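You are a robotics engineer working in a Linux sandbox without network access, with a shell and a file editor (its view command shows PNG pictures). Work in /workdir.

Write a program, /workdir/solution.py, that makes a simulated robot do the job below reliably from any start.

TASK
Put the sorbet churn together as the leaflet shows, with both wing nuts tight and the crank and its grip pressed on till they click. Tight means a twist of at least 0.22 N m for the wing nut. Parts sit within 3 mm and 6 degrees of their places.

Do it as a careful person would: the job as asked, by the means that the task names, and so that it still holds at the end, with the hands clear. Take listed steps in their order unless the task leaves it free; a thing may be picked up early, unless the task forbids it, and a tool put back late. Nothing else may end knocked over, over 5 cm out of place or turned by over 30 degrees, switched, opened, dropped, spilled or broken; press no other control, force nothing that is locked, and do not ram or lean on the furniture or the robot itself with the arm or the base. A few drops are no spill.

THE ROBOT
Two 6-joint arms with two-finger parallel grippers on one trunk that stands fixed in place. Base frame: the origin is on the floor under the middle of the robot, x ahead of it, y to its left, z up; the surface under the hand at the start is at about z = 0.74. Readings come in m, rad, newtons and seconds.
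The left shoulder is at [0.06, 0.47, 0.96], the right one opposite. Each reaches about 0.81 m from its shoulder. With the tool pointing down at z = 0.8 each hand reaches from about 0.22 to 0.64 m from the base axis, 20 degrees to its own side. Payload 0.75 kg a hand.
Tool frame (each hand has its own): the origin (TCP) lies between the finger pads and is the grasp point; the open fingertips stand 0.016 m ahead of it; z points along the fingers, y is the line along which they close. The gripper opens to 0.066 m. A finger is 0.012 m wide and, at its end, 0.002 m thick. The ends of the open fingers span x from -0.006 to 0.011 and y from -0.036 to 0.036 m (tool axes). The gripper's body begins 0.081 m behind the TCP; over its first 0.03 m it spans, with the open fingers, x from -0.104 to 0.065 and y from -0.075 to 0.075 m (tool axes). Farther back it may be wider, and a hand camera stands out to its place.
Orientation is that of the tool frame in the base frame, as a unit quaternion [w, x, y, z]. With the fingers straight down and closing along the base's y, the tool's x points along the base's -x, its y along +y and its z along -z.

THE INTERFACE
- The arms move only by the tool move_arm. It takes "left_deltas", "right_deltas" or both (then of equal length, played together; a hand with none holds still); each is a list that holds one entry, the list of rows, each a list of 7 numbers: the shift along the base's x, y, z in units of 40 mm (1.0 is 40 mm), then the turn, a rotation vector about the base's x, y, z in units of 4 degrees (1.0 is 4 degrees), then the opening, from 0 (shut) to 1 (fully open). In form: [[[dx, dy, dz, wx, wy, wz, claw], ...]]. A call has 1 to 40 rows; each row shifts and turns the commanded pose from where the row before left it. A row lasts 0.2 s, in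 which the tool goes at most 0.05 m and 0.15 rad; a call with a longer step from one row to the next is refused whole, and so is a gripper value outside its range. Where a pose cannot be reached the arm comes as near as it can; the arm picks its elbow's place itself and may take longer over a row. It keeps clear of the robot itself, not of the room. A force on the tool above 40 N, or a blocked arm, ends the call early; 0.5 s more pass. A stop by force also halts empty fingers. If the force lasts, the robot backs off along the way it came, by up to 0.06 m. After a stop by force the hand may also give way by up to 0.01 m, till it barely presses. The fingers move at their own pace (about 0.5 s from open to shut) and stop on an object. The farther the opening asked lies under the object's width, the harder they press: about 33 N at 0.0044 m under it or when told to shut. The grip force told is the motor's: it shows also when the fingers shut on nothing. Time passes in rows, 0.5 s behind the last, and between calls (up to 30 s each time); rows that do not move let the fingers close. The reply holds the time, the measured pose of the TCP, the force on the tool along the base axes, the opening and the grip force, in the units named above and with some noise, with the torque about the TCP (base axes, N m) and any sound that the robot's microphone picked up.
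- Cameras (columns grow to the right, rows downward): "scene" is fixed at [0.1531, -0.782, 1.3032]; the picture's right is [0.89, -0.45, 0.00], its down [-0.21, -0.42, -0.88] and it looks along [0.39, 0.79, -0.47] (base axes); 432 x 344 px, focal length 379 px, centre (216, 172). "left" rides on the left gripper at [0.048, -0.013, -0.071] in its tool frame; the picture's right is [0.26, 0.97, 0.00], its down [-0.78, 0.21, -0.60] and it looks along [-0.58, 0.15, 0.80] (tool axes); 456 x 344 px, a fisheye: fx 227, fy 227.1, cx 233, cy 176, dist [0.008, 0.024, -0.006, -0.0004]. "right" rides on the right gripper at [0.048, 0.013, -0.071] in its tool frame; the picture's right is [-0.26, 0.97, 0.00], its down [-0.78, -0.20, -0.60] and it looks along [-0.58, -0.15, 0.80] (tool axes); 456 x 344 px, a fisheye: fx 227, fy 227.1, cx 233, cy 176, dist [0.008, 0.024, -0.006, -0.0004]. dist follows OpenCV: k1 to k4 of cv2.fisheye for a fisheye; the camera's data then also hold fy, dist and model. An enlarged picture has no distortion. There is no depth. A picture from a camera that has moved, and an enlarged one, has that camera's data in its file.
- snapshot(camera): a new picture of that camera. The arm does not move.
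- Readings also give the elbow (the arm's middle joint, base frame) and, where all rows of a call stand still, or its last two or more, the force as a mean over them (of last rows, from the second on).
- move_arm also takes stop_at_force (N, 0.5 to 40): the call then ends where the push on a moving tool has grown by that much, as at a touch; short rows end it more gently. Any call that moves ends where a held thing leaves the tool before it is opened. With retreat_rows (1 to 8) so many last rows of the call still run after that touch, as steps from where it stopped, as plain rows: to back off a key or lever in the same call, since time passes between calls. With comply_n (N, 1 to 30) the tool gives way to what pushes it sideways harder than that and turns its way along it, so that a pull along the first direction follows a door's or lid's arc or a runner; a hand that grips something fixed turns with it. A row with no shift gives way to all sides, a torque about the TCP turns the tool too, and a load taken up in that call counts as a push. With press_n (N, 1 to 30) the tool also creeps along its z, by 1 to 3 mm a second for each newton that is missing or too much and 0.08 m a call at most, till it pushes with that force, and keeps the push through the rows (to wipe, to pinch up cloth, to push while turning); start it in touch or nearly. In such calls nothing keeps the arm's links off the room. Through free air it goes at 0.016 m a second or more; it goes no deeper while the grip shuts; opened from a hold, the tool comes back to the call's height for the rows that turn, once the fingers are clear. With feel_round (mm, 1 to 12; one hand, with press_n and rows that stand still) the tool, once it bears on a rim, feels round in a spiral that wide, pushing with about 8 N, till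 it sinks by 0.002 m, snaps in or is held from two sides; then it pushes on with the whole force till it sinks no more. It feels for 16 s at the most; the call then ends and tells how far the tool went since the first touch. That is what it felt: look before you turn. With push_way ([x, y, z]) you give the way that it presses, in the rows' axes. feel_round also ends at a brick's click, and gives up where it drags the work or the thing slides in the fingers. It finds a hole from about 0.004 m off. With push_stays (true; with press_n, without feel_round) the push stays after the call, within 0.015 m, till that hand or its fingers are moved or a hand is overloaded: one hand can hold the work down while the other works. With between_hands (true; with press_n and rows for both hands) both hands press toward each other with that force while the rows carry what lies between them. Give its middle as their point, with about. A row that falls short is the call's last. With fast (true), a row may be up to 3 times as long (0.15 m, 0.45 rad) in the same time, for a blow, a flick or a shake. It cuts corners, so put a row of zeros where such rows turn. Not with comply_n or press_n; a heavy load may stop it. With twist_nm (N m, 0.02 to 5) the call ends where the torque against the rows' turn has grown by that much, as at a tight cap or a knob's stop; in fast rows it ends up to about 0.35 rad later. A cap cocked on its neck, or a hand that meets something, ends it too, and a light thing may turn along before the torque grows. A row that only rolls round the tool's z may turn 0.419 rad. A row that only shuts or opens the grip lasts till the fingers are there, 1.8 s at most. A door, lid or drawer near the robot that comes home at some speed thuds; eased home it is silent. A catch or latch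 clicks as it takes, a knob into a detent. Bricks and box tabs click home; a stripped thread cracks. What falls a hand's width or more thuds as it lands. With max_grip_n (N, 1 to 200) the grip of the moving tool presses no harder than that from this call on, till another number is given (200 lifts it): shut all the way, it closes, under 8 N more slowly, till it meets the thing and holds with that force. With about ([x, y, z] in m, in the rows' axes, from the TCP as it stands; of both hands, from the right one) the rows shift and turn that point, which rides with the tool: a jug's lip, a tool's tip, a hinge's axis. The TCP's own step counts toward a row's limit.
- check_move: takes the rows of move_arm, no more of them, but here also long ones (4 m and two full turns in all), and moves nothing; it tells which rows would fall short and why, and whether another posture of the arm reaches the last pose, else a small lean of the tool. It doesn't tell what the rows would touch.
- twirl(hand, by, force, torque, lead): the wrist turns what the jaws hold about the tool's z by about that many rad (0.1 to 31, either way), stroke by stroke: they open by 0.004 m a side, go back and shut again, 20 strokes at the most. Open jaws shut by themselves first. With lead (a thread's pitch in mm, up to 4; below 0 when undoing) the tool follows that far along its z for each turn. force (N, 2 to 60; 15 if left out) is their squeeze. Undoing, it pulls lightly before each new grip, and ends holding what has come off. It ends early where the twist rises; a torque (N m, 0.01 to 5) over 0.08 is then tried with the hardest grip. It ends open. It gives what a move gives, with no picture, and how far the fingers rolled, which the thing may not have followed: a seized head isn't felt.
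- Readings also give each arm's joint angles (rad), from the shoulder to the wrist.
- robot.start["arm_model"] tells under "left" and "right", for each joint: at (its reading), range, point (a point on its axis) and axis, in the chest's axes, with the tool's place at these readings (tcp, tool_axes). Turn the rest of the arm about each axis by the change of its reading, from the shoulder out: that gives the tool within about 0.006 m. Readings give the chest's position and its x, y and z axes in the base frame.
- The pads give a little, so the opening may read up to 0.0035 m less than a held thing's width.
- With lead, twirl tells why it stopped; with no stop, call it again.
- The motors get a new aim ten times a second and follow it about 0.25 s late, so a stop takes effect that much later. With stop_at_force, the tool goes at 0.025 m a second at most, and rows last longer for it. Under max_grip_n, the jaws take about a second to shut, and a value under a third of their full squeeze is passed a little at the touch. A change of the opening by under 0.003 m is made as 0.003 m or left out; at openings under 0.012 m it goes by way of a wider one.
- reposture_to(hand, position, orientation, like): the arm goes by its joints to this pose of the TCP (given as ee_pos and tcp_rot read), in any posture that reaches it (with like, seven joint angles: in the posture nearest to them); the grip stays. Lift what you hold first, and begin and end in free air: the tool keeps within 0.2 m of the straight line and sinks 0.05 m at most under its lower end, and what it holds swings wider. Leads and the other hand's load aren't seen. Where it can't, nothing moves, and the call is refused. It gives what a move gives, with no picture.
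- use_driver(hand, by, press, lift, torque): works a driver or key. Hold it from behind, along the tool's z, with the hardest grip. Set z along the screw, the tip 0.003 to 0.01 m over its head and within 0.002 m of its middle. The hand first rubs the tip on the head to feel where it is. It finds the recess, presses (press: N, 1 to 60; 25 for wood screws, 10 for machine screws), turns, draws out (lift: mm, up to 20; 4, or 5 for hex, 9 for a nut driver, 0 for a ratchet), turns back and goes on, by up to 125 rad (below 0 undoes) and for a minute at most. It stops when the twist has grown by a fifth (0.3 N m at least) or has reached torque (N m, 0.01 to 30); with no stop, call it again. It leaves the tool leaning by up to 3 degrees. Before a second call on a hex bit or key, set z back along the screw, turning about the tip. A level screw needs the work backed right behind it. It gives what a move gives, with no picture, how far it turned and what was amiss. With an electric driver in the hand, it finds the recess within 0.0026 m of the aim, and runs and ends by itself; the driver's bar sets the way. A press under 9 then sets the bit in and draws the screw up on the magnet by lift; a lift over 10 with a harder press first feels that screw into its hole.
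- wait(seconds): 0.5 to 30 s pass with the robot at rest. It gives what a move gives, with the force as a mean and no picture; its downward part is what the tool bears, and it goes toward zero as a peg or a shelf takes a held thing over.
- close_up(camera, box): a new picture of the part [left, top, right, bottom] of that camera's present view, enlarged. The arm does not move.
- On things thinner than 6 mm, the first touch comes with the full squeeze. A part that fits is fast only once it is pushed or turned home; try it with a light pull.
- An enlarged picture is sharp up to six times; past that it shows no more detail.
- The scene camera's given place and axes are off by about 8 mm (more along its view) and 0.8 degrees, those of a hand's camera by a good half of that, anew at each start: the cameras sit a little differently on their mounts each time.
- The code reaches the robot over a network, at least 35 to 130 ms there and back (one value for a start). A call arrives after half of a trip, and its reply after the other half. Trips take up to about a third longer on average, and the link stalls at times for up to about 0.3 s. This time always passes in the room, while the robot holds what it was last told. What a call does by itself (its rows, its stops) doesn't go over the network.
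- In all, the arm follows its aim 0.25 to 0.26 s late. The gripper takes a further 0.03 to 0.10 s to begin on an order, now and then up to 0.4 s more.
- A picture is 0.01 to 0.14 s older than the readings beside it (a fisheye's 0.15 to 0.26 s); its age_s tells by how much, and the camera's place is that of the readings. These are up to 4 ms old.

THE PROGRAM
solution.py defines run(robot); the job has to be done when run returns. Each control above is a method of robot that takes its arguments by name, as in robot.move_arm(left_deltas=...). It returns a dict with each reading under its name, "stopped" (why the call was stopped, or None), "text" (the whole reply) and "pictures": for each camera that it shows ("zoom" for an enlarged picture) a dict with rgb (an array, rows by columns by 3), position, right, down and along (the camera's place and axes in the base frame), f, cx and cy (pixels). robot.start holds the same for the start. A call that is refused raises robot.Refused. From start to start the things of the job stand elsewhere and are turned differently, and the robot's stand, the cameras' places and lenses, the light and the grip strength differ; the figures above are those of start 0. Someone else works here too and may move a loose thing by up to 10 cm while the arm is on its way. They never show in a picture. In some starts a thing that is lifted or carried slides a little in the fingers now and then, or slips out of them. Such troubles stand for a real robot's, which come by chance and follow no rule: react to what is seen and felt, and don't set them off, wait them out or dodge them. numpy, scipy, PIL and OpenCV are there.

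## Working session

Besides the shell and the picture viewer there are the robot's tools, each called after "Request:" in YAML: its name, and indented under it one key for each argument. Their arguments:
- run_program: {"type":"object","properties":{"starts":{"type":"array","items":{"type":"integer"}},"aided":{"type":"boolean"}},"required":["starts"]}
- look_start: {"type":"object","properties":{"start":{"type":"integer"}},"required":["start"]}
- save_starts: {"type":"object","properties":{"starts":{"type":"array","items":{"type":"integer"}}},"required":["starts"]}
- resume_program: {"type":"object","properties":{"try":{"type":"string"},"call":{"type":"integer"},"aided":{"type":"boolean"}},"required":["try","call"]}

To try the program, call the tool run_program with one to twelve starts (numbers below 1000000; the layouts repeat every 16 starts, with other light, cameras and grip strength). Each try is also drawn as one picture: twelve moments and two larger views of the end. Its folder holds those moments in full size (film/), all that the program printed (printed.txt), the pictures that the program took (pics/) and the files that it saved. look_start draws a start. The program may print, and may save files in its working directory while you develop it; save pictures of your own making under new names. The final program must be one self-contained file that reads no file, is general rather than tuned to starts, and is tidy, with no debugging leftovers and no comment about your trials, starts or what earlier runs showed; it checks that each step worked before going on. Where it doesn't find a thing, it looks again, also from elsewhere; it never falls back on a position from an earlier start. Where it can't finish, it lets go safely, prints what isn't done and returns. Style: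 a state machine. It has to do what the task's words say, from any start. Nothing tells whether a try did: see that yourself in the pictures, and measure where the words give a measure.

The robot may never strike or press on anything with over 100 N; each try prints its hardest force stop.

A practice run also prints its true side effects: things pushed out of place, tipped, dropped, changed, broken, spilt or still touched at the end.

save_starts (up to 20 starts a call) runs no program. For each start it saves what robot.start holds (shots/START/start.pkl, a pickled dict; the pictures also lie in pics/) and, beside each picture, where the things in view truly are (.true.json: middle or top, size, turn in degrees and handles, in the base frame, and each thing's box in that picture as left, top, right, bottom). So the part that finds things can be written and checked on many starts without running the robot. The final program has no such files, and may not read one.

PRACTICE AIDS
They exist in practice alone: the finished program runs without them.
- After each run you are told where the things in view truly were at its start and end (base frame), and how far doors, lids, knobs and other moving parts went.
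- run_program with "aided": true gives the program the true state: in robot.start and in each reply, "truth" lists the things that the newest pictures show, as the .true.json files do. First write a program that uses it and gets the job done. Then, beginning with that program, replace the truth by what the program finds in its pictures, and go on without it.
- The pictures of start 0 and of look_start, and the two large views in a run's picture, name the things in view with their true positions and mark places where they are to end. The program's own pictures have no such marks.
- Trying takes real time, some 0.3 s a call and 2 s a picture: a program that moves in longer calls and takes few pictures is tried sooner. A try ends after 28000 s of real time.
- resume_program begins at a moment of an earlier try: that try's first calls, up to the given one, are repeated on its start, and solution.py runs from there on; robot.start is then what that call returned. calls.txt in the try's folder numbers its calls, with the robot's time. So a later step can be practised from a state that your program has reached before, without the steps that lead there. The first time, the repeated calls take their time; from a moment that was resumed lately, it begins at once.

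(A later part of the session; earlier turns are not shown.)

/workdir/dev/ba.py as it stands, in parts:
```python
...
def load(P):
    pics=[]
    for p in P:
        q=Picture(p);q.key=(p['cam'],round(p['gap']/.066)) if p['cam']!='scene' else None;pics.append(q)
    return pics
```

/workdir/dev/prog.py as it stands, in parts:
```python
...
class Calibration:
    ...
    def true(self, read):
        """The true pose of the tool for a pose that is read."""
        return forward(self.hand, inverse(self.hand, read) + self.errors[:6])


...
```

```bash
cd /workdir && cat src/e_plan.py src/f_bench.py dev/hook.py dev/e1.py
```

```text
# ---------------------------------------------------------------------------------------------------- planning

def lattice(xs, ys, zs, step):
    """Points on the faces of a box (mm)."""
    axes = [np.linspace(a, b, int((b - a) / step) + 2) for a, b in (xs, ys, zs)]
    points = np.array(list(itertools.product(*axes)))
    return points[((points == points.min(0)) | (points == points.max(0))).any(1)] * MM


def thinned(points, step):
    return points[np.unique(np.floor(points / step), axis=0, return_index=True)[1]]


def spread_out(points, count, first=0):
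    """The numbers of some points that lie far from each other."""
    chosen = [first]
    while len(chosen) < min(count, len(points)):
        chosen.append(int(norm(points[:, None] - points[chosen]).min(1).argmax()))
    return chosen


FINGER_POINTS = np.r_[thinned(FINGER.points, .012), [(x * MM, y * MM, .016) for x in both(5.5) for y in (1, 3)]]
BODY_POINTS = np.concatenate([lattice(both(22), both(75), (-105, -78), 22), lattice((38, 65), both(24), (-90, -64), 25),
                              lattice((-104, -40), both(28), (-150, -84), 30), lattice(both(40), both(36), (-235, -120), 38)])
FOREARM_POINTS = lattice(both(30), both(30), (60, 280), 60)


def hand_points(gap):
    side = FINGER_POINTS + (0, gap / 2, 0)
    return np.concatenate([side, side * (1, -1, 1), BODY_POINTS])


class Part:
    """A part and where it is: loose on the table, or fitted in the churn."""

    def __init__(self, name, pose=None):
        self.name, self.kind, self.shape = name, KINDS[name], SHAPES[name]
        self.fitted, self.failed = False, []
        self.put(pose)

    def put(self, pose):
        self.pose = pose
        if pose is not None:
            self.skin = np.r_[self.shape.from_above(pose, 3 * MM)[0], move(pose, self.shape.points)]

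    @property
    def middle(self):
        return move(self.pose, self.shape.middle)


class Room:
    """The heights of what stands on the table, and balls round the other arm: what a hand has to keep clear of."""
    STEP, LOW, CELLS = 4 * MM, np.array([-.2, -1.]), (320, 500)
    MARGINS = ((1, 2 * MM), (2, 8 * MM), (4, 22 * MM))
    PLACES = LOW + STEP * (np.moveaxis(np.indices(CELLS), 0, -1) + .5)

    def __init__(self, ground, skins=(), arms=()):
        self.heights, self.arms = ground.copy(), arms
        for skin in skins:
            np.maximum.at(self.heights.reshape(-1), self.cell(skin), skin[:, 2])
        self.grown = np.array([cv2.dilate(self.heights, cv2.getStructuringElement(cv2.MORPH_ELLIPSE, (2 * n + 1,) * 2))
                               + over for n, over in self.MARGINS]).reshape(len(self.MARGINS), -1)

    @classmethod
    def cell(cls, points):
        i, j = (np.clip(((points[..., k] - cls.LOW[k]) / cls.STEP).astype(int), 0, cls.CELLS[k] - 1) for k in range(2))
        return i * cls.CELLS[1] + j

    def over(self, points, margin):
        return points[..., 2] - self.grown[margin, self.cell(points)]

    def clear(self, hand, q, points, margin):
        """Whether the arm, with points that ride on its tool, is clear at each of the joint angles."""
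        upper, fore, tool = links(hand, q)
        margin = np.broadcast_to(margin, len(q))[:, None]
        clear = np.ones(len(q), bool)
        for some in (points[::7], points):
            for k in np.array_split(np.flatnonzero(clear), len(q) // 1000 + 1):
                clear[k] = self.over(move(tool[k], some), margin[k]).min(1) > -2 * MM
        k = np.flatnonzero(clear)
        arm, own = move(fore[k], FOREARM_POINTS), move(tool[k], points[::5])
        clear[k] = self.over(arm, 2).min(1) > 0
        for height in (.1, .17, .24):
            clear[k] &= norm(own - move(upper[k], (0, 0, height))[:, None]).min(1) > .065
        for other in self.arms:
            for centre, radius in self.balls(other) if other.hand != hand else ():
                clear[k] &= norm(np.concatenate([own, arm[:, ::3]], 1) - centre).min(1) > radius + .025
        return clear

    @staticmethod
    def balls(arm):
        _, fore, tool = links(arm.hand, arm.q)
        return [(move(link, np.array(point) * MM), radius * MM) for link, point, radius in (
            (tool, (0, 0, -25), 55), (tool, (0, 0, -95), 85), (tool, (-70, 0, -115), 55), (tool, (0, 0, -190), 65),
            (fore, (0, 0, 220), 55), (fore, (0, 0, 140), 55), (fore, (0, 0, 60), 55), (fore, (0, 0, 0), 65))]

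    def cost(self, hand, tools, gap, rise):
        """How awkward each tool pose is, from `rise` over it straight down to it; infinite where it cannot be done."""
        q, high = inverse(hand, tools), inverse(hand, raised(tools, rise))
        k = np.flatnonzero(within(q, .03) & within(high, .03) & (abs(q - high).max(1) < 1.2))
        k = k[self.clear(hand, q[k], hand_points(gap), 0)]
        cost = np.full(len(q), np.inf)
        q, elbow = q[k], np.minimum(q[k, 2], high[k, 2])
        cost[k] = ((slant(-tools[k, :3, 2]) / .6) ** 2 + 3 * np.maximum(1 - elbow, 0) + 3 * np.maximum(.6 - q[:, 4], 0)
                   + .1 * q[:, 3] ** 2 + .03 * q[:, 5] ** 2 + 2. * ~self.clear(hand, q, hand_points(gap + 8 * MM), 0))
        return cost

    def route(self, hand, start, goal, points, rng):
        """Joint angles from start to goal that keep clear, by way of raised postures if need be."""
        ends = forward(hand, np.array([start, goal]))

        def leg(a, b):
            return np.linspace(a, b, int(abs(b - a).max() / .025) + 2)

        def free(a, b):
            q = leg(a, b)
            corners = move(forward(hand, q), points[::40])
            away = np.min([norm(corners - move(end, points[::40])).max(1) for end in ends], 0)
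            q, away = q[away > .012], away[away > .012]
            return not len(q) or self.clear(hand, q, points, np.digitize(away, (.035, .08))).all()

        def vias(q):
            lifts = np.outer(np.arange(0, 1, .12), (0, -1, .2, 0, .6, 0))
            ups = inverse(hand, raised(forward(hand, q), np.arange(.04, .25, .04)))
            loose = np.abs(rng.normal(0, .6, (25, 1))) * lifts[5] + rng.normal(0, .2, (25, 6))
            tried = np.clip(np.r_[q + lifts, ups[within(ups)], q + loose], np.minimum(Q_LOW, q), np.maximum(Q_HIGH, q))
            return [via for via in tried if free(q, via)]

        if free(start, goal):
            return leg(start, goal)
        ways = sorted(((start, a, b, goal) for a, b in itertools.product(vias(start), vias(goal))),
                      key=lambda way: norm(np.diff(way, axis=0) * (1, 1, .8, .4, .5, .2)).sum())
        for way in ways[:400]:
            if free(way[1], way[2]):
                return np.concatenate([leg(a, b) for a, b in zip(way, way[1:])])
        raise Trouble(f'the {hand} arm has no clear way')

    def vantages(self, arm, target, distance, direction, cone, rng, count=4000):
        """Joint angles from which the camera sees the target over its fingers, and how far each strays from the wish."""
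        towards = unit(direction + cone * rng.normal(0, .6, (count, 3)))
        length = distance * np.exp(rng.normal(0, .15, count))
        sight = turn('x', .07 * SIDE[arm.hand]) @ turn('y', -.3)
        tools = (frame(p=target + towards * length[:, None]) @ turn('z', heading(towards)) @ turn('y', slant(towards)) @ DOWN
                 @ turn('z', rng.uniform(-np.pi, np.pi, count)) @ inv(sight) @ shift(*-arm.calibration.mount[:3, 3]))
        q = inverse(arm.hand, tools)
        ray = target + towards[:, None] * np.arange(.03, distance * .7, .008)[:, None]
        k = np.flatnonzero(within(q, .1) & (abs(q[:, 3]) < 1.5))
        k = k[self.clear(arm.hand, q[k], hand_points(OPEN), 2)]
        if not len(k):
            raise Trouble(f'the {arm.hand} camera has no place to look from')
        blocked = (ray[k, :, 2] < self.heights.flat[self.cell(ray[k])]).any(1)
        return q[k], (norm(towards[k] - unit(direction)) / cone) ** 2 + (np.log(length[k] / distance) / .25) ** 2 + 6 * blocked


HOVER, OPENING, REGRASP = .055, 16 * MM, 2.5


def grasp_costs(room, kind, poses, rise, wanted=True):
    """For each pose of a part, each hand and each grasp: the least cost over the part's like turns, and that turn."""
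    costs = np.full((len(poses), len(HANDS), len(kind.grasps), len(kind.alike)), np.inf)
    wanted = np.broadcast_to(wanted, costs.shape[1:3])
    for (h, hand), width in itertools.product(enumerate(HANDS), np.unique(kind.widths)):
        grasps = np.flatnonzero(wanted[h] & (kind.widths == width))
        for k in np.array_split(np.arange(len(poses)), len(poses) * len(grasps) * len(kind.alike) // 20000 + 1):
            tools = poses[k, None, None] @ kind.alike @ kind.grasps[grasps, None]
            level = (abs(tools[..., 2, 1]) < .25) & (tools[..., 2, 2] < -.3)
            cost = np.full(level.shape, np.inf)
            cost[level] = room.cost(hand, tools[level], width + OPENING, rise)
            costs[k[:, None], h, grasps] = cost
    return costs.min(-1), costs.argmin(-1)


def cheapest_move(part, room, goals, goal_room, rise, stops, must_stop=False):
    """The first of the moves that bring a part to one of its goals, by way of stops on the table if need be.

    Returns the cost of them all, the hand, the grasp in the part's frame, its width, the part's pose after that
    move and whether this is a goal.
    """
    kind = part.kind
    take, take_turn = (a[0] for a in grasp_costs(room, kind, part.pose[None], HOVER))
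    for hand, tool in part.failed:
        near = norm(offset(tool, part.pose @ kind.alike[take_turn] @ kind.grasps) * (30, 30, 30, 2, 2, 2)) < 1
        take[HANDS.index(hand)] += 2 * near[HANDS.index(hand)]
    ends, turns = grasp_costs(goal_room, kind, goals, rise)
    direct, poses, first = ends.min(0), goals, ends + (np.inf if must_stop else 0)
    if (take + first).min() > 1.5 * REGRASP and len(places := stops()):
        via, via_turns = grasp_costs(room, kind, places, HOVER, np.isfinite(take) | np.isfinite(direct))
        onward = direct
        for _ in range(2):
            stopping = via + REGRASP + (via + onward).min((1, 2), keepdims=True)
            onward = np.minimum(direct, stopping.min(0))
        poses, first, turns = np.r_[goals, places], np.r_[first, stopping], np.r_[turns, via_turns]
    total = take + first
    p, h, g = np.unravel_index(total.argmin(), total.shape)
    start_turn = kind.alike[take_turn[h, g]]
    return (total.min(), HANDS[h], start_turn @ kind.grasps[g], kind.widths[g],
            poses[p] @ kind.alike[turns[p, h, g]] @ inv(start_turn), p < len(goals))


# ------------------------------------------------------------------------------------------------------- bench

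ON_TABLE = (8, 8, .7, .2, .2, 10)
LEAST_QUALITY = {'tub': .3, 'can': .3, 'pack': .25, 'dasher': .25, 'lid': .25, 'bridge': .25, 'bush': .3, 'nut': .3,
                 'crank': .25, 'grip': .22}
OVERVIEW = {'right': ((.3, -.05), (.3, -.25), (.3, -.47), (.5, -.45), (.68, -.38), (.5, -.25), (.64, -.15)),
            'left': ((.33, .12), (.55, .2), (.55, .42), (.33, .38))}


class Lost(Trouble):
    """A part is not where it was."""

    def __init__(self, part):
        super().__init__(f'the {part.name} is not where it was')
        self.part = part


class Bench:
    """The arms, the table and the parts on it, with the skills of looking, fetching and setting down."""

    def __init__(self, robot):
        self.rng = np.random.default_rng(0)
        self.arms = {hand: Arm(robot, hand) for hand in HANDS}
        self.parts = [Part(name) for name in ('tub', 'pack', 'pack', 'pack', 'pack', 'can', 'lid', 'bridge', 'dasher',
                                              'crank', 'grip', 'bush', 'nut', 'nut')]
        self.tub = self.parts[0]
        x = Room.PLACES[..., 0]
        self.bare, self.front = None, None
        self.ground = self.with_robot(TABLE + np.where(x > .6, .27, .21))

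    @staticmethod
    def with_robot(heights):
        places = Room.PLACES
        heights = np.where((places[..., 0] < .1) & (abs(places[..., 1]) < .25), 1.6, heights)
        for shoulder in SHOULDER.values():
            heights = np.where(norm(places - shoulder[:2]) < .09, shoulder[2] + .03, heights)
        return np.float32(heights)

    def named(self, name):
        return [part for part in self.parts if part.name == name]

    def standing(self, *but):
        """The parts whose place is known and that are in no hand."""
        held = [arm.load.part for arm in self.arms.values() if arm.load]
        return [part for part in self.parts if part.pose is not None and part not in (*but, *held)]

    def others(self, *but):
        """The (shape, pose) of all that may hide something."""
        return [(part.shape, part.pose) for part in self.standing(*but)] + [
            (arm.load.part.shape, arm.tool @ arm.load.pose) for arm in self.arms.values()
            if arm.load and arm.load.part not in but]

    def room(self, *but, arms=False):
        return Room(self.ground, [part.skin for part in self.standing(*but)], list(self.arms.values()) if arms else ())

    # ---- moving

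    def travel(self, arm, q):
        points = hand_points(arm.gap)
        if arm.load:
            points = np.r_[points, move(arm.load.pose, thinned(arm.load.part.shape.points, .01))]
        path = self.room(arms=True).route(arm.hand, arm.q, q, points, self.rng)
        arm.follow(path, .15 if arm.load else .19, lag=np.r_[UP * 5 * MM, 0, 0, 0])

    def park(self, arm):
        """Takes an arm up and out of the other's way."""
        q = inverse(arm.hand, shift(.2, -.68 * SIDE[arm.hand], 1.14) @ turn('z', -SIDE[arm.hand]) @ DOWN)
        if abs(arm.q - q)[:3].max() > .1:
            self.travel(arm, q)

    def use(self, hand):
        for other in self.arms.values():
            if other.hand != hand:
                self.park(other)
        return self.arms[hand]

    def nearest(self, point):
        return self.use('left' if point[1] > .06 else 'right')

    def aim(self, arm, target, distance, direction=UP, cone=.35):
        """Brings a camera to look at the target."""
        q, stray = self.room(arms=True).vantages(arm, target, distance, direction, cone, self.rng)
        self.travel(arm, q[(stray + .5 * norm((q - arm.q) * (1, 1, 1, 1, 1, .7))).argmin()])

    # ---- calibrating and finding

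    def calibrate(self):
        """Finds the tub, and learns each arm's errors from views of it."""
        sightings, pictures = {arm.calibration: [] for arm in self.arms.values()}, []
        for hand in HANDS:
            arm = self.use(hand)
            inward = np.array([-.45, -.4 * SIDE[hand], 1])
            for y in (0, -.15, .15, -.3, .3):
                if self.tub.pose is None:
                    self.aim(arm, np.array([.52, y, TABLE + .1]), .42, inward)
                    self.sight_tub(arm, sightings)
            if self.tub.pose is None:
                raise Trouble('the tub is not to be seen')
            q, stray = self.room(arms=True).vantages(arm, self.tub.middle, .32, inward, .8, self.rng)
            q = q[stray < max(1.5, np.quantile(stray, .3))]
            q = q[spread_out(q * (1, 1, 1, 1, 1, .6), 7, norm(q - arm.q).argmin())]
            for posture in sorted(q, key=lambda posture: posture[5] * np.sign(-arm.q[5] + 1e-9)):
                self.travel(arm, posture)
                self.sight_tub(arm, sightings)
            if len(sightings[arm.calibration]) < 4:
                raise Trouble(f'the {hand} arm could not be calibrated')
            pictures += [(arm, picture) for picture in self.overview(arm)]
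        return [arm.repose(picture, *picture.taken) for arm, picture in pictures]

    def sight_tub(self, arm, sightings):
        tub, picture = self.tub, arm.look()
        if tub.pose is None:
            chart, yaws = Chart([picture], (.25, -.4), (.85, .4)), tub.kind.yaws(np.eye(4))
        else:
            chart = Chart([picture], tub.pose[:2, 3] - .19, tub.pose[:2, 3] + .19)
            yaws = heading(tub.pose[:, 0]) + np.array([-6, 0, 6]) * DEG
        for _, guess in chart.find(tub.shape, np.eye(4), yaws, 1):
            wide = doubt(guess, (10, 10, 10, 3, 3, 5))
            fit = Fit(tub.shape, guess, wide, [picture], coarse=6 * MM, fine=1.5 * MM)
            closer = arm.look(move(fit.pose, tub.shape.points))
            fit = Fit(tub.shape, fit.pose, wide, [picture, closer], coarse=1.5 * MM)
            if fit.quality > LEAST_QUALITY['tub']:
                axes = np.kron(np.eye(2), picture.pose[:3, :3])
                spread = axes.T @ (fit.covariance + doubt(fit.pose, (.5, .5, .5, .1, .1, .1), picture.pose)) @ axes
                sightings[arm.calibration].append(
                    (arm.read, inv(picture.pose) @ fit.pose, np.linalg.cholesky(np.linalg.inv(spread)).T))
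                tub.put(calibrate(sightings, guess if tub.pose is None else tub.pose))

    def overview(self, arm):
        pictures = []
        for place in OVERVIEW[arm.hand]:
            self.aim(arm, np.array([*place, TABLE]), .36)
            pictures.append(arm.look())
        return pictures

    def survey(self, pictures):
        """Maps the table, finds all parts on it, and takes whatever else stands there for an obstacle."""
        chart = Chart(pictures, (.1, -.72), (.92, .62))
        cells = ((Room.PLACES - chart.low) / chart.STEP)[..., ::-1]
        bare = cv2.remap(np.uint8(chart.bare()), np.float32(cells), None, cv2.INTER_NEAREST)
        bare = cv2.morphologyEx(bare, cv2.MORPH_OPEN, np.ones((3, 3)))
        x, y = np.moveaxis(Room.PLACES, -1, 0)
        share = bare[:, abs(y[0] + .1) < .35].mean(1)
        self.front = x[np.cumsum(share - .35).argmin() + 1, 0]
        self.bare = (bare > 0) & (x > self.front)
        self.hunt(chart, self.parts[1:], usual=True)
        footprints = np.concatenate([part.skin for part in self.standing()])
        i, j = np.unravel_index(Room.cell(footprints), Room.CELLS)
        among = cv2.fillConvexPoly(np.zeros(Room.CELLS, np.uint8), cv2.convexHull(np.int32(np.c_[j, i])), 1) > 0
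        left = y[0, np.cumsum(self.bare[abs(x[:, 0] - self.front - .2) < .18].mean(0) - .2).argmax()]
        unknown = np.uint8(~self.bare & ~among & (x > self.front) & (y < left))
        unknown = cv2.morphologyEx(unknown, cv2.MORPH_OPEN, np.ones((10, 10)))
        depth = cv2.distanceTransform(unknown, cv2.DIST_L2, 3) * Room.STEP
        self.bare |= among
        self.ground = self.with_robot(TABLE + unknown * np.minimum(.02 + 1.6 * depth, .27))

    def hunt(self, chart, parts, usual):
        """Looks in a chart for the parts whose place is not known."""
        cells = Room.cell(chart.places())
        from_table = cv2.distanceTransform(np.uint8(~self.bare), cv2.DIST_L2, 3).flat[cells] * Room.STEP
        for kind in dict.fromkeys(part.kind for part in parts):
            wanted = [part for part in parts if part.kind is kind and part.pose is None]
            taken = Room(np.zeros(Room.CELLS, np.float32), [part.skin for part in self.standing()]).grown[1][cells] > TABLE
            allowed = ~taken & (from_table < kind.shape.radius) & (chart.places()[..., 0] > self.front)
            found = sorted((candidate for rest in (kind.usual if usual else kind.rests) if wanted
                            for candidate in chart.find(kind.shape, rest, kind.yaws(rest), len(wanted) + 3, allowed)),
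                           key=lambda candidate: -candidate[0])
            places = [move(pose, kind.shape.middle) for _, pose in found]
            tried = []
            for place in places:
                if wanted and len(tried) < 6 and all(norm(place - other) > .025 for other in tried):
                    tried.append(place)
                    guesses = [pose for (_, pose), other in zip(found, places) if norm(place - other) <= .025]
                    fit = self.confirm(kind, guesses, chart.pictures)
                    if fit.quality > LEAST_QUALITY[kind.name]:
                        wanted.pop().put(fit.pose)

    def confirm(self, kind, guesses, pictures):
        """The best fit of some guesses: in the pictures at hand for a large part, in a close one for a small part."""
        place = move(guesses[0], kind.shape.middle)
        if kind.shape.radius < .058:
            arm = self.nearest(place)
            self.aim(arm, place, .27)
            pictures = [arm.look(place + lattice(*[both(kind.shape.radius / MM)] * 2, both(10), 30))]
        else:
            pictures = sorted((p for p in pictures if p.shows(place[None])[0]), key=lambda p: slant(p.eye - place))[:4]
        return max((Fit(kind.shape, guess, doubt(guess, ON_TABLE), pictures, self.others()) for guess in guesses),
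                   key=lambda fit: fit.quality)
# ---- development harness
import pickle as _pk, os as _os, sys as _sys, time as _time
np.set_printoptions(precision=1, suppress=True, linewidth=200)
class Tap:
    def __init__(s, rb):
        s.rb=rb; s.n=0; s.start=rb.start; s.Refused=rb.Refused; s.truth=rb.start.get('truth'); s.log=open('log.txt','a',buffering=1); s.r=rb.start
    def __getattr__(s, name):
        def call(**kw):
            s.n+=1
            r=getattr(s.rb,name)(**kw)
            if r.get('truth'): s.truth=r['truth']
            if 'clock' in r and 'left_ee_pos' in r:
                s.r=r
                extra=[l for l in r['text'].split('\n') if l and not l.startswith(('left_','right_','chest','clock','left joint','right joint'))]
                h=kw.get('hand') or ('left' if 'left_deltas' in kw else 'right')
                o={k:v for k,v in kw.items() if 'deltas' not in k}
                if name!='wait' or extra:
                    rows=np.array(kw.get(h+'_deltas',[[[0]*7]])[0])
                    L(f"#{s.n} t{r['clock']:.0f} {name[:4]} {h[0]} {o or ''} n{len(rows)} d{rows[:,:3].sum(0)*40} p{np.array(r[h+'_ee_pos'])*1e3} F{r[h+'_wrist_force']} gap{r[h+'_finger_gap']*1e3:.1f} {r['stopped'] or ''} {extra or ''}")
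            return r
        return call
def L(*a): print(*a,file=_tap.log)
def fmt(v): return np.r_[v[:3]/MM,v[3:]/DEG]
_fit0=Fit.__init__;_nfit=[0]
def _fit(s,shape,guess,cov,pictures,others=(),*a,**k):
    _fit0(s,shape,guess,cov,pictures,others,*a,**k)
    name=[n for n,v in SHAPES.items() if v is shape];name=name[0] if name else 'x';_nfit[0]+=1
    L(f"  fit{_nfit[0]} #{_tap.n} {name} q{s.quality:.2f} n{s.count} d{fmt(offset(guess,s.pose))} sd{fmt(np.sqrt(np.diag(s.covariance)))} at{s.pose[:3,3]/MM}")
    ims=[]
    for p in pictures[:2]:
        im=p.rgb.copy()
        for u in p.outline(shape,s.pose,others)[1]: cv2.circle(im,(int(u[0]*16),int(u[1]*16)),10,(255,0,255),-1,cv2.LINE_AA,4)
        ims.append(cv2.copyMakeBorder(im,0,max(0,456-im.shape[0]),0,0,0)[:456])
    if ims: cv2.imwrite(f'fits/{_nfit[0]:03d}_{name}.jpg',np.hstack(ims)[...,::-1])
    if DUMP and name!='tub' or DUMP==2:
        _pk.dump((name,guess,cov,s.pose,[(p.rgb,p.f,p.lens,p.centre,p.pose,[m for _,m in p.fingers]) for p in pictures],[([n for n,v in SHAPES.items() if v is a][0],b) for a,b in others],a,k),open(f'fits/{_nfit[0]:03d}.pkl','wb'))
Fit.__init__=_fit;DUMP=1
class _P(_pk.Pickler):
    def persistent_id(s,o):
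        if o is _tap: return 'robot'
        if isinstance(o,Kind): return 'K'+o.name
        if isinstance(o,Shape): return 'S'+([n for n,v in SHAPES.items() if v is o]+['finger'])[0]
        if isinstance(o,type) and o.__module__==__name__: return 'C'+o.__name__
class _U(_pk.Unpickler):
    def persistent_load(s,k): return _tap if k=='robot' else KINDS[k[1:]] if k[0]=='K' else SHAPES.get(k[1:],FINGER) if k[0]=='S' else globals()[k[1:]]
def checkpoint(job,tag):
    _P(open(f'ck/{_tap.n}.pkl','wb'),2).dump(job);L(f'== {tag} #{_tap.n} cpu{_time.process_time():.0f}')
def begin(robot):
    global _tap
    for d in('fits','ck'): _os.makedirs(d,exist_ok=True)
    _tap=Tap(robot)
    if robot.start['clock']>0:
        t,n=open('/workdir/resume.txt').read().split();_tap.n=int(n)
        return _tap,_U(open(f'/workdir/runs/{t}/ck/{n}.pkl','rb')).load()
    return _tap,None
TN={'churn tub':'tub','churn can':'can','cold pack':'pack','dasher':'dasher','can lid':'lid','churn bridge':'bridge','brass bush':'bush','wing nut':'nut','crank':'crank','crank grip':'grip'}
def truths(name=None): return [(TN[t['name']],t['centre'],t['yaw'],t['tilt']) for t in _tap.truth or [] if t['name'] in TN and name in(None,TN[t['name']])]
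def showmap(b,name='map.png'):
    r=b.room();im=np.dstack([np.clip((r.heights-TABLE)*900,0,255)]*3).astype(np.uint8);im[b.bare&(r.heights<TABLE+.001)]=(0,90,0)
    cv2.imwrite(name,im[60:290,60:420][::-1,::-1])
exec(open('/workdir/dev/hook.py').read())
def run(robot):
    robot,b=begin(robot)
    b=Bench(robot);pics=b.calibrate();checkpoint((b,pics),'calibrated')
    for a in b.arms.values(): print(a.calibration.errors[:6]/DEG,fmt(a.calibration.errors[6:]))
    b.survey(pics);checkpoint(b,'surveyed');showmap(b)
    print(b.front,[(p.name,None if p.pose is None else (p.middle[:2]/MM).round().astype(int).tolist()) for p in b.parts])
```

```bash
cd /workdir && ls runs runs/010_start0 start0 start0/pics && grep -c . runs/010_start0/log.txt && grep -v '^#' runs/010_start0/log.txt | cut -c1-170 | tail -60; head -5 runs/010_start0/calls.txt; tail -3 runs/010_start0/calls.txt; tail -3 runs/010_start0/log.txt | cut -c1-200
```

```text
runs:
002_start1
003_start0
004_start0
005_start0
006_start0
007_start13
007_start15
007_start5
007_start7
008_start13
008_start15
008_start5
009_start0
009_start15
010_start0
010_start5

runs/010_start0:
calls.txt
ck
film
film.png
fits
log.txt
map.png
pics
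printed.txt
solution.py

start0:
pics

start0/pics:
000_left.json
000_left.png
000_right.json
000_right.png
000_scene.json
000_scene.png
87
  fit1 #4 tub q0.47 n236 d[ 5.3 -0.2 -2.5 -0.7 -1.6 -1. ] sd[1.1 1.  1.3 0.3 0.3 0.4] at[607.3  71.8 737.5]
  fit2 #5 tub q0.50 n600 d[-1.2 -1.9  1.7 -0.3 -0.1 -0.3] sd[0.4 0.3 0.4 0.1 0.1 0.1] at[606.1  69.9 739.2]
  fit3 #8 tub q0.46 n290 d[ 4.5  2.7 -8.8  0.4 -1.3  0. ] sd[0.9 0.7 0.7 0.3 0.4 0.2] at[604.2  66.9 731.2]
  fit4 #9 tub q0.47 n683 d[-4.1 -3.1  3.4 -1.1  1.2 -0.2] sd[0.3 0.3 0.2 0.1 0.1 0.1] at[600.   63.8 734.7]
  fit5 #12 tub q0.50 n335 d[-0.1 -0.6 -1.8 -0.1  0.1 -0.4] sd[0.7 0.6 0.5 0.3 0.2 0.2] at[606.6  55.2 738.2]
  fit6 #13 tub q0.49 n723 d[-1.1 -0.9  0.9 -0.1  0.3  0. ] sd[0.3 0.3 0.2 0.1 0.1 0.1] at[605.4  54.3 739.1]
  fit7 #16 tub q0.52 n355 d[-2.1 -2.2  1.1  0.3  0.3  0. ] sd[0.6 0.5 0.5 0.2 0.2 0.2] at[607.9  56.6 741.1]
  fit8 #17 tub q0.50 n728 d[-0.5 -0.9  0.7 -0.1  0.1 -0.1] sd[0.3 0.2 0.2 0.1 0.1 0.1] at[607.4  55.8 741.9]
  fit9 #20 tub q0.48 n346 d[-1.   0.3  0.8  0.1 -0.3 -0. ] sd[0.7 0.6 0.6 0.2 0.2 0.2] at[608.5  57.  740.8]
  fit10 #21 tub q0.49 n709 d[-0.6 -0.5  1.  -0.1  0.2 -0.1] sd[0.3 0.3 0.3 0.1 0.1 0.1] at[607.9  56.5 741.7]
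  fit11 #24 tub q0.51 n365 d[-2.2  0.4  0.7  0.2 -0.3  0.4] sd[0.7 0.4 0.5 0.2 0.2 0.2] at[610.8  56.4 740.7]
  fit12 #25 tub q0.49 n768 d[-0.8 -0.7  0.2 -0.2  0.1 -0.1] sd[0.3 0.2 0.2 0.1 0.1 0.1] at[610.   55.7 740.9]
  fit13 #28 tub q0.47 n348 d[-0.4  0.8 -1.3 -0.2 -0.2 -0.1] sd[0.7 0.5 0.5 0.2 0.2 0.3] at[609.1  54.5 738.7]
  fit14 #29 tub q0.48 n712 d[-1.1 -0.7  0.7 -0.1  0.2 -0.1] sd[0.3 0.2 0.2 0.1 0.1 0.1] at[608.1  53.8 739.3]
  fit15 #32 tub q0.54 n302 d[ 0.4  0.4 -1.3  0.3 -0.   0.1] sd[0.7 0.7 0.5 0.3 0.3 0.2] at[608.2  58.2 738.7]
  fit16 #33 tub q0.51 n646 d[-0.5 -0.6  0.5 -0.2  0.1 -0.1] sd[0.4 0.4 0.3 0.2 0.2 0.1] at[607.8  57.6 739.2]
  fit17 #59 tub q0.53 n322 d[ 3.1  2.4 -8.3  1.6 -0.8 -0.1] sd[0.5 0.6 0.6 0.2 0.2 0.2] at[611.   58.2 731.7]
  fit18 #60 tub q0.53 n672 d[-1.5  1.2  1.   0.3  0.3  0.1] sd[0.3 0.3 0.3 0.1 0.1 0.1] at[609.5  59.4 732.7]
  fit19 #63 tub q0.59 n249 d[-0.3 -1.1 -0.5 -0.2 -0.2  0.7] sd[0.7 0.8 0.6 0.4 0.3 0.2] at[610.5  55.5 739.5]
  fit20 #64 tub q0.57 n684 d[-1.2  0.5  0.7  0.1  0.4 -0. ] sd[0.2 0.3 0.2 0.2 0.1 0.1] at[609.4  56.  740.2]
  fit21 #67 tub q0.51 n349 d[ 0.1 -0.3 -1.1 -0.1 -0.  -0.2] sd[0.6 0.6 0.6 0.2 0.2 0.2] at[601.6  49.8 738.9]
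  fit22 #68 tub q0.51 n709 d[-0.6  1.2  0.7  0.2  0.1  0.1] sd[0.3 0.3 0.3 0.1 0.1 0.1] at[601.   50.9 739.6]
  fit23 #71 tub q0.55 n356 d[-0.9  1.8 -0.9  0.1 -0.2  0.2] sd[0.6 0.5 0.5 0.2 0.2 0.2] at[608.3  56.2 739.1]
  fit24 #72 tub q0.53 n736 d[-1.4  0.4  0.9  0.1  0.4 -0. ] sd[0.3 0.2 0.2 0.1 0.1 0.1] at[606.9  56.7 740. ]
  fit25 #75 tub q0.53 n342 d[ 2.6 -0.3 -2.2  0.1 -0.7 -0.1] sd[0.6 0.5 0.5 0.2 0.2 0.2] at[609.8  55.9 737.8]
  fit26 #76 tub q0.51 n744 d[-2.5 -0.2  1.3  0.   0.8  0.1] sd[0.3 0.2 0.2 0.1 0.1 0.1] at[607.3  55.7 739.1]
  fit27 #79 tub q0.60 n287 d[ 1.1  0.2 -1.1 -0.6 -0.4  0. ] sd[0.5 0.7 0.6 0.3 0.2 0.1] at[608.4  54.3 738.9]
  fit28 #80 tub q0.59 n584 d[-0.5  0.5  0.2  0.2  0.2  0. ] sd[0.3 0.4 0.3 0.2 0.1 0.1] at[608.   54.8 739.1]
  fit29 #83 tub q0.52 n375 d[ 1.4 -0.4 -1.6 -0.1 -0.8  0.1] sd[0.5 0.4 0.5 0.2 0.2 0.2] at[610.5  55.9 738.4]
  fit30 #84 tub q0.50 n751 d[-2.2  1.1  0.9  0.4  0.6  0.1] sd[0.3 0.2 0.2 0.1 0.1 0.1] at[608.2  57.  739.4]
== calibrated #96 cpu13
  fit31 #96 pack q0.45 n416 d[0.6 0.2 1.4 0.1 0.1 2.1] sd[0.3 0.3 0.3 0.1 0.1 0.3] at[415.4 165.9 741.4]
  fit32 #96 pack q0.46 n397 d[ 1.   0.2  2.9 -0.  -0.1  0.3] sd[0.4 0.3 0.3 0.1 0.2 0.3] at[ 439.4 -216.6  742.9]
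  fit33 #96 pack q0.49 n359 d[-0.4 -0.3  2.4  0.1 -0.3  0. ] sd[0.3 0.3 0.4 0.2 0.1 0.4] at[ 692.3 -180.8  742.4]
  fit34 #96 pack q0.43 n265 d[ 0.2 -1.8  1.1 -0.   0.1 -2.2] sd[0.3 0.4 0.4 0.2 0.1 0.4] at[405.4  17.6 741.1]
  fit35 #96 pack q0.11 n249 d[-0.3  6.1  0.   0.  -0.   8.4] sd[0.4 0.7 0.6 0.2 0.2 0.8] at[434.6   9.9 740. ]
  fit36 #96 can q0.52 n567 d[ 0.5 -3.   0.1  0.   0.1 -0. ] sd[ 0.3  0.3  0.2  0.2  0.1 10. ] at[ 416.5 -121.   740.1]
  fit37 #100 lid q0.63 n389 d[-1.4 -1.   2.4  0.  -0.  -0. ] sd[ 0.1  0.1  0.4  0.2  0.2 10. ] at[ 562.6 -137.   742.4]
  fit38 #100 bridge q0.55 n673 d[-0.  -0.1  0.3 -0.  -0.  -0.7] sd[0.2 0.1 0.3 0.2 0.2 0.1] at[532.  277.9 740.3]
  fit39 #100 bridge q0.37 n627 d[-1.6 -1.5  0.4  0.  -0.  -0.7] sd[0.5 0.2 0.4 0.2 0.2 0.1] at[554.4 278.5 740.4]
  fit40 #100 dasher q0.52 n641 d[0.5 2.7 2.3 0.  0.  1.1] sd[0.2 0.2 0.4 0.2 0.2 0.1] at[685.5 398.9 748.7]
  fit41 #103 crank q0.53 n261 d[ 0.9 -1.1 -0.  -0.  -0.1 -1.7] sd[0.1 0.1 0.5 0.2 0.2 0.1] at[ 617.6 -246.   753. ]
  fit42 #103 crank q0.27 n266 d[ 1.7  0.2 -0.  -0.  -0.   2.1] sd[0.2 0.2 0.7 0.2 0.2 0.2] at[ 615.9 -242.1  740. ]
  fit43 #103 crank q0.25 n236 d[-1.9 -1.5 -0.  -0.  -0.  -0.5] sd[0.2 0.2 0.7 0.2 0.2 0.3] at[ 600.8 -266.4  753. ]
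  fit44 #103 crank q0.18 n261 d[-2.4 -3.3  0.1  0.  -0.  -1.5] sd[0.2 0.3 0.7 0.2 0.2 0.2] at[ 584.7 -301.9  753.1]
  fit45 #106 grip q0.28 n371 d[ 1.  -1.7  1.8  0.1 -0.1  2.9] sd[0.1 0.1 0.5 0.2 0.2 0.3] at[ 452.3 -325.6  753.1]
  fit46 #106 grip q0.14 n354 d[ 0.1  3.9 -0.   0.  -0.   7.9] sd[0.2 0.2 0.7 0.2 0.2 0.4] at[ 477.3 -294.7  751.2]
  fit47 #109 bush q0.59 n190 d[ 1.1 -0.8  0.2 -0.  -0.   0. ] sd[ 0.1  0.1  0.6  0.2  0.2 10. ] at[ 581.1 -392.8  740.2]
  fit48 #112 nut q0.61 n163 d[ 0.8  1.4  0.2  0.  -0.1 -2.5] sd[0.1 0.1 0.7 0.2 0.2 0.3] at[ 670.8 -356.6  740.2]
  fit49 #115 nut q0.62 n184 d[ 0.2 -0.1  0.2 -0.   0.2  3.5] sd[0.1 0.1 0.7 0.2 0.2 0.3] at[ 378.2 -322.1  740.2]
== surveyed #115 cpu26
1 4.6 s move_arm
2 6.6 s move_arm
3 7.6 s wait
4 7.7 s snapshot
5 9.2 s close_up
113 166.8 s move_arm
114 167.8 s wait
115 167.9 s close_up
#113 t167 move r  n16 d[-222.6   14.8  -69.4] p[ 402.2 -339.4  997.9] F[6.5, 1.8, 2.5] gap66.0  
  fit49 #115 nut q0.62 n184 d[ 0.2 -0.1  0.2 -0.   0.2  3.5] sd[0.1 0.1 0.7 0.2 0.2 0.3] at[ 378.2 -322.1  740.2]
== surveyed #115 cpu26
```

View /workdir/runs/010_start0/map.png

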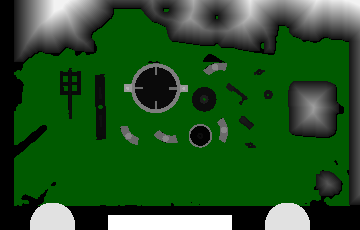

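View /workdir/start0/pics/000_scene.png

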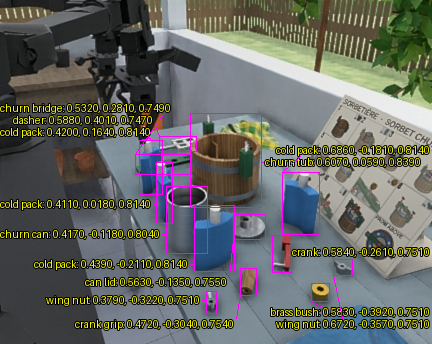

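```bash
cd /workdir && cat dev/lay.py | head -50; ls shots/0 shots/0/pics; python3 -c "
import json;d=json.load(open('shots/0/pics/000_scene.true.json'));
for t in (d if isinstance(d,list) else d['things']): print(t)" | cut -c1-220; ls runs/010_start0/pics | head -80 | tr '\n' ' '
```

```text
from ba import *
cams,items,par=pickle.load(open('ba1.pkl','rb'))
S={n:build(n,par) for n in NAMES.values()}
def things(s):
    D={}
    for c in('scene','left','right'):
        for t in json.load(open(f'/workdir/shots/{s}/pics/000_{c}.true.json'))['things']: D[t['name']+str(t['centre'])]=t
    return list(D.values())
if __name__=='__main__':
  ims=[]
  for s in range(16):
    im=np.full((280,480,3),255,np.uint8);px=lambda p:(np.c_[(.55-np.atleast_2d(p)[:,1])*400,(.85-np.atleast_2d(p)[:,0])*400]).astype(np.int32)
    for t in things(s):
        n=NAMES.get(t['name']);y=np.radians(t['yaw']);c=np.array(t['centre']);sz=np.array(t['size'])
        if n in('tub','can','lid','bush','nut','bridge','pack'):
            R=Rz(y-(n=='pack')*np.pi/2);W=move(T(R,c-R@S[n].middle),S[n].P)
        else:
            R=Rz(y)@(Rx(np.pi/2) if n=='dasher' else np.eye(3))
            if n in('grip','crank'): sz=np.full(3,sz.max()*.6)
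            W=move(T(R,c),np.array([(i,j,k) for i in pm(.5) for j in pm(.5) for k in pm(.5)])*sz)
        col={'tub':(160,110,60),'pack':(40,110,220),'bridge':(30,140,60),'crank':(220,30,30),'bush':(220,190,0),'grip':(200,140,80),None:(220,220,240)}.get(n,(120,120,120))
        cv2.fillConvexPoly(im,cv2.convexHull(px(W)),col)
    for h,r in(('right',.52),('left',.68),('left',.52),('right',.72)): cv2.circle(im,tuple(px(SH[h])[0].tolist()),int(r*400),(255,0,0) if h=='right' else (0,160,0),1)
    ims.append(im)
    print(s,[(t['name'][:12],t['centre'][:2],t['yaw']) for t in things(s) if t['name'] not in NAMES])
  sheet(ims,'/workdir/v/a.png',4,labels=range(16))
shots/0:
pics
start.pkl

shots/0/pics:
000_left.json
000_left.png
000_left.true.json
000_right.json
000_right.png
000_right.true.json
000_scene.json
000_scene.png
000_scene.true.json
{'name': 'churn tub', 'centre': [0.607, 0.059, 0.839], 'size': [0.252, 0.194, 0.198], 'yaw': -90.0, 'tilt': 0, 'foot_top_z': [0.74, 0.938], 'box': [190, 113, 261, 207]}
{'name': 'churn can', 'centre': [0.417, -0.118, 0.804], 'size': [0.09, 0.09, 0.128], 'yaw': -3.0, 'tilt': 0, 'foot_top_z': [0.74, 0.868], 'box': [166, 186, 207, 253]}
{'name': 'cold pack', 'centre': [0.686, -0.181, 0.814], 'size': [0.099, 0.037, 0.148], 'yaw': 107.0, 'tilt': 0, 'foot_top_z': [0.74, 0.888], 'box': [282, 172, 319, 234]}
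{'name': 'cold pack', 'centre': [0.411, 0.018, 0.814], 'size': [0.099, 0.037, 0.148], 'yaw': -108.0, 'tilt': 0, 'foot_top_z': [0.74, 0.888], 'box': [156, 162, 172, 223]}
{'name': 'cold pack', 'centre': [0.439, -0.211, 0.814], 'size': [0.099, 0.037, 0.148], 'yaw': 5.0, 'tilt': 0, 'foot_top_z': [0.74, 0.888], 'box': [194, 205, 234, 271]}
{'name': 'cold pack', 'centre': [0.42, 0.164, 0.814], 'size': [0.099, 0.037, 0.148], 'yaw': -138.0, 'tilt': 0, 'foot_top_z': [0.74, 0.888], 'box': [139, 140, 162, 194]}
{'name': 'dasher', 'centre': [0.588, 0.401, 0.747], 'size': [0.079, 0.014, 0.198], 'yaw': -90.0, 'tilt': 90, 'foot_top_z': [0.74, 0.754], 'box': [159, 136, 196, 151]}
{'name': 'can lid', 'centre': [0.563, -0.135, 0.755], 'size': [0.094, 0.094, 0.03], 'yaw': -84.0, 'tilt': 0, 'foot_top_z': [0.74, 0.77], 'box': [233, 214, 265, 239]}
{'name': 'churn bridge', 'centre': [0.532, 0.281, 0.749], 'size': [0.256, 0.036, 0.018], 'yaw': -178.0, 'tilt': 0, 'foot_top_z': [0.74, 0.758], 'box': [135, 154, 191, 174]}
{'name': 'brass bush', 'centre': [0.583, -0.392, 0.751], 'size': [0.032, 0.03, 0.022], 'yaw': -132.0, 'tilt': 0, 'foot_top_z': [0.74, 0.762], 'box': [311, 283, 329, 301]}
{'name': 'wing nut', 'centre': [0.672, -0.357, 0.751], 'size': [0.042, 0.02, 0.022], 'yaw': -75.0, 'tilt': 0, 'foot_top_z': [0.74, 0.762], 'box': [333, 259, 352, 275]}
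{'name': 'wing nut', 'centre': [0.379, -0.322, 0.751], 'size': [0.042, 0.02, 0.022], 'yaw': 75.0, 'tilt': 0, 'foot_top_z': [0.74, 0.762], 'box': [206, 291, 216, 313]}
{'name': 'crank', 'centre': [0.584, -0.261, 0.751], 'size': [0.026, 0.095, 0.036], 'yaw': -126.0, 'tilt': 90, 'foot_top_z': [0.735, 0.768], 'box': [272, 235, 291, 272]}
{'name': 'crank grip', 'centre': [0.472, -0.304, 0.754], 'size': [0.029, 0.029, 0.055], 'yaw': -129.0, 'tilt': 86, 'foot_top_z': [0.737, 0.77], 'box': [240, 268, 256, 295]}
000_left.json 000_left.png 000_right.json 000_right.png 000_scene.json 000_scene.png 005_right.json 005_right.png 006_zoom.json 006_zoom.png 010_right.json 010_right.png 011_zoom.json 011_zoom.png 014_right.json 014_right.png 015_zoom.json 015_zoom.png 019_right.json 019_right.png 020_zoom.json 020_zoom.png 024_right.json 024_right.png 025_zoom.json 025_zoom.png 029_right.json 029_right.png 030_zoom.json 030_zoom.png 034_right.json 034_right.png 035_zoom.json 035_zoom.png 038_right.json 038_right.png 039_right.json 039_right.png 043_right.json 043_right.png 046_right.json 046_right.png 050_right.json 050_right.png 053_right.json 053_right.png 057_right.json 057_right.png 060_right.json 060_right.png 064_right.json 064_right.png 071_left.json 071_left.png 072_zoom.json 072_zoom.png 075_left.json 075_left.png 076_zoom.json 076_zoom.png 081_left.json 081_left.png 082_zoom.json 082_zoom.png 086_left.json 086_left.png 087_zoom.json 087_zoom.png 090_left.json 090_left.png 091_zoom.json 091_zoom.png 095_left.json 095_left.png 096_left.json 096_left.png 100_left.json 100_left.png 101_zoom.json 101_zoom.png 
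```

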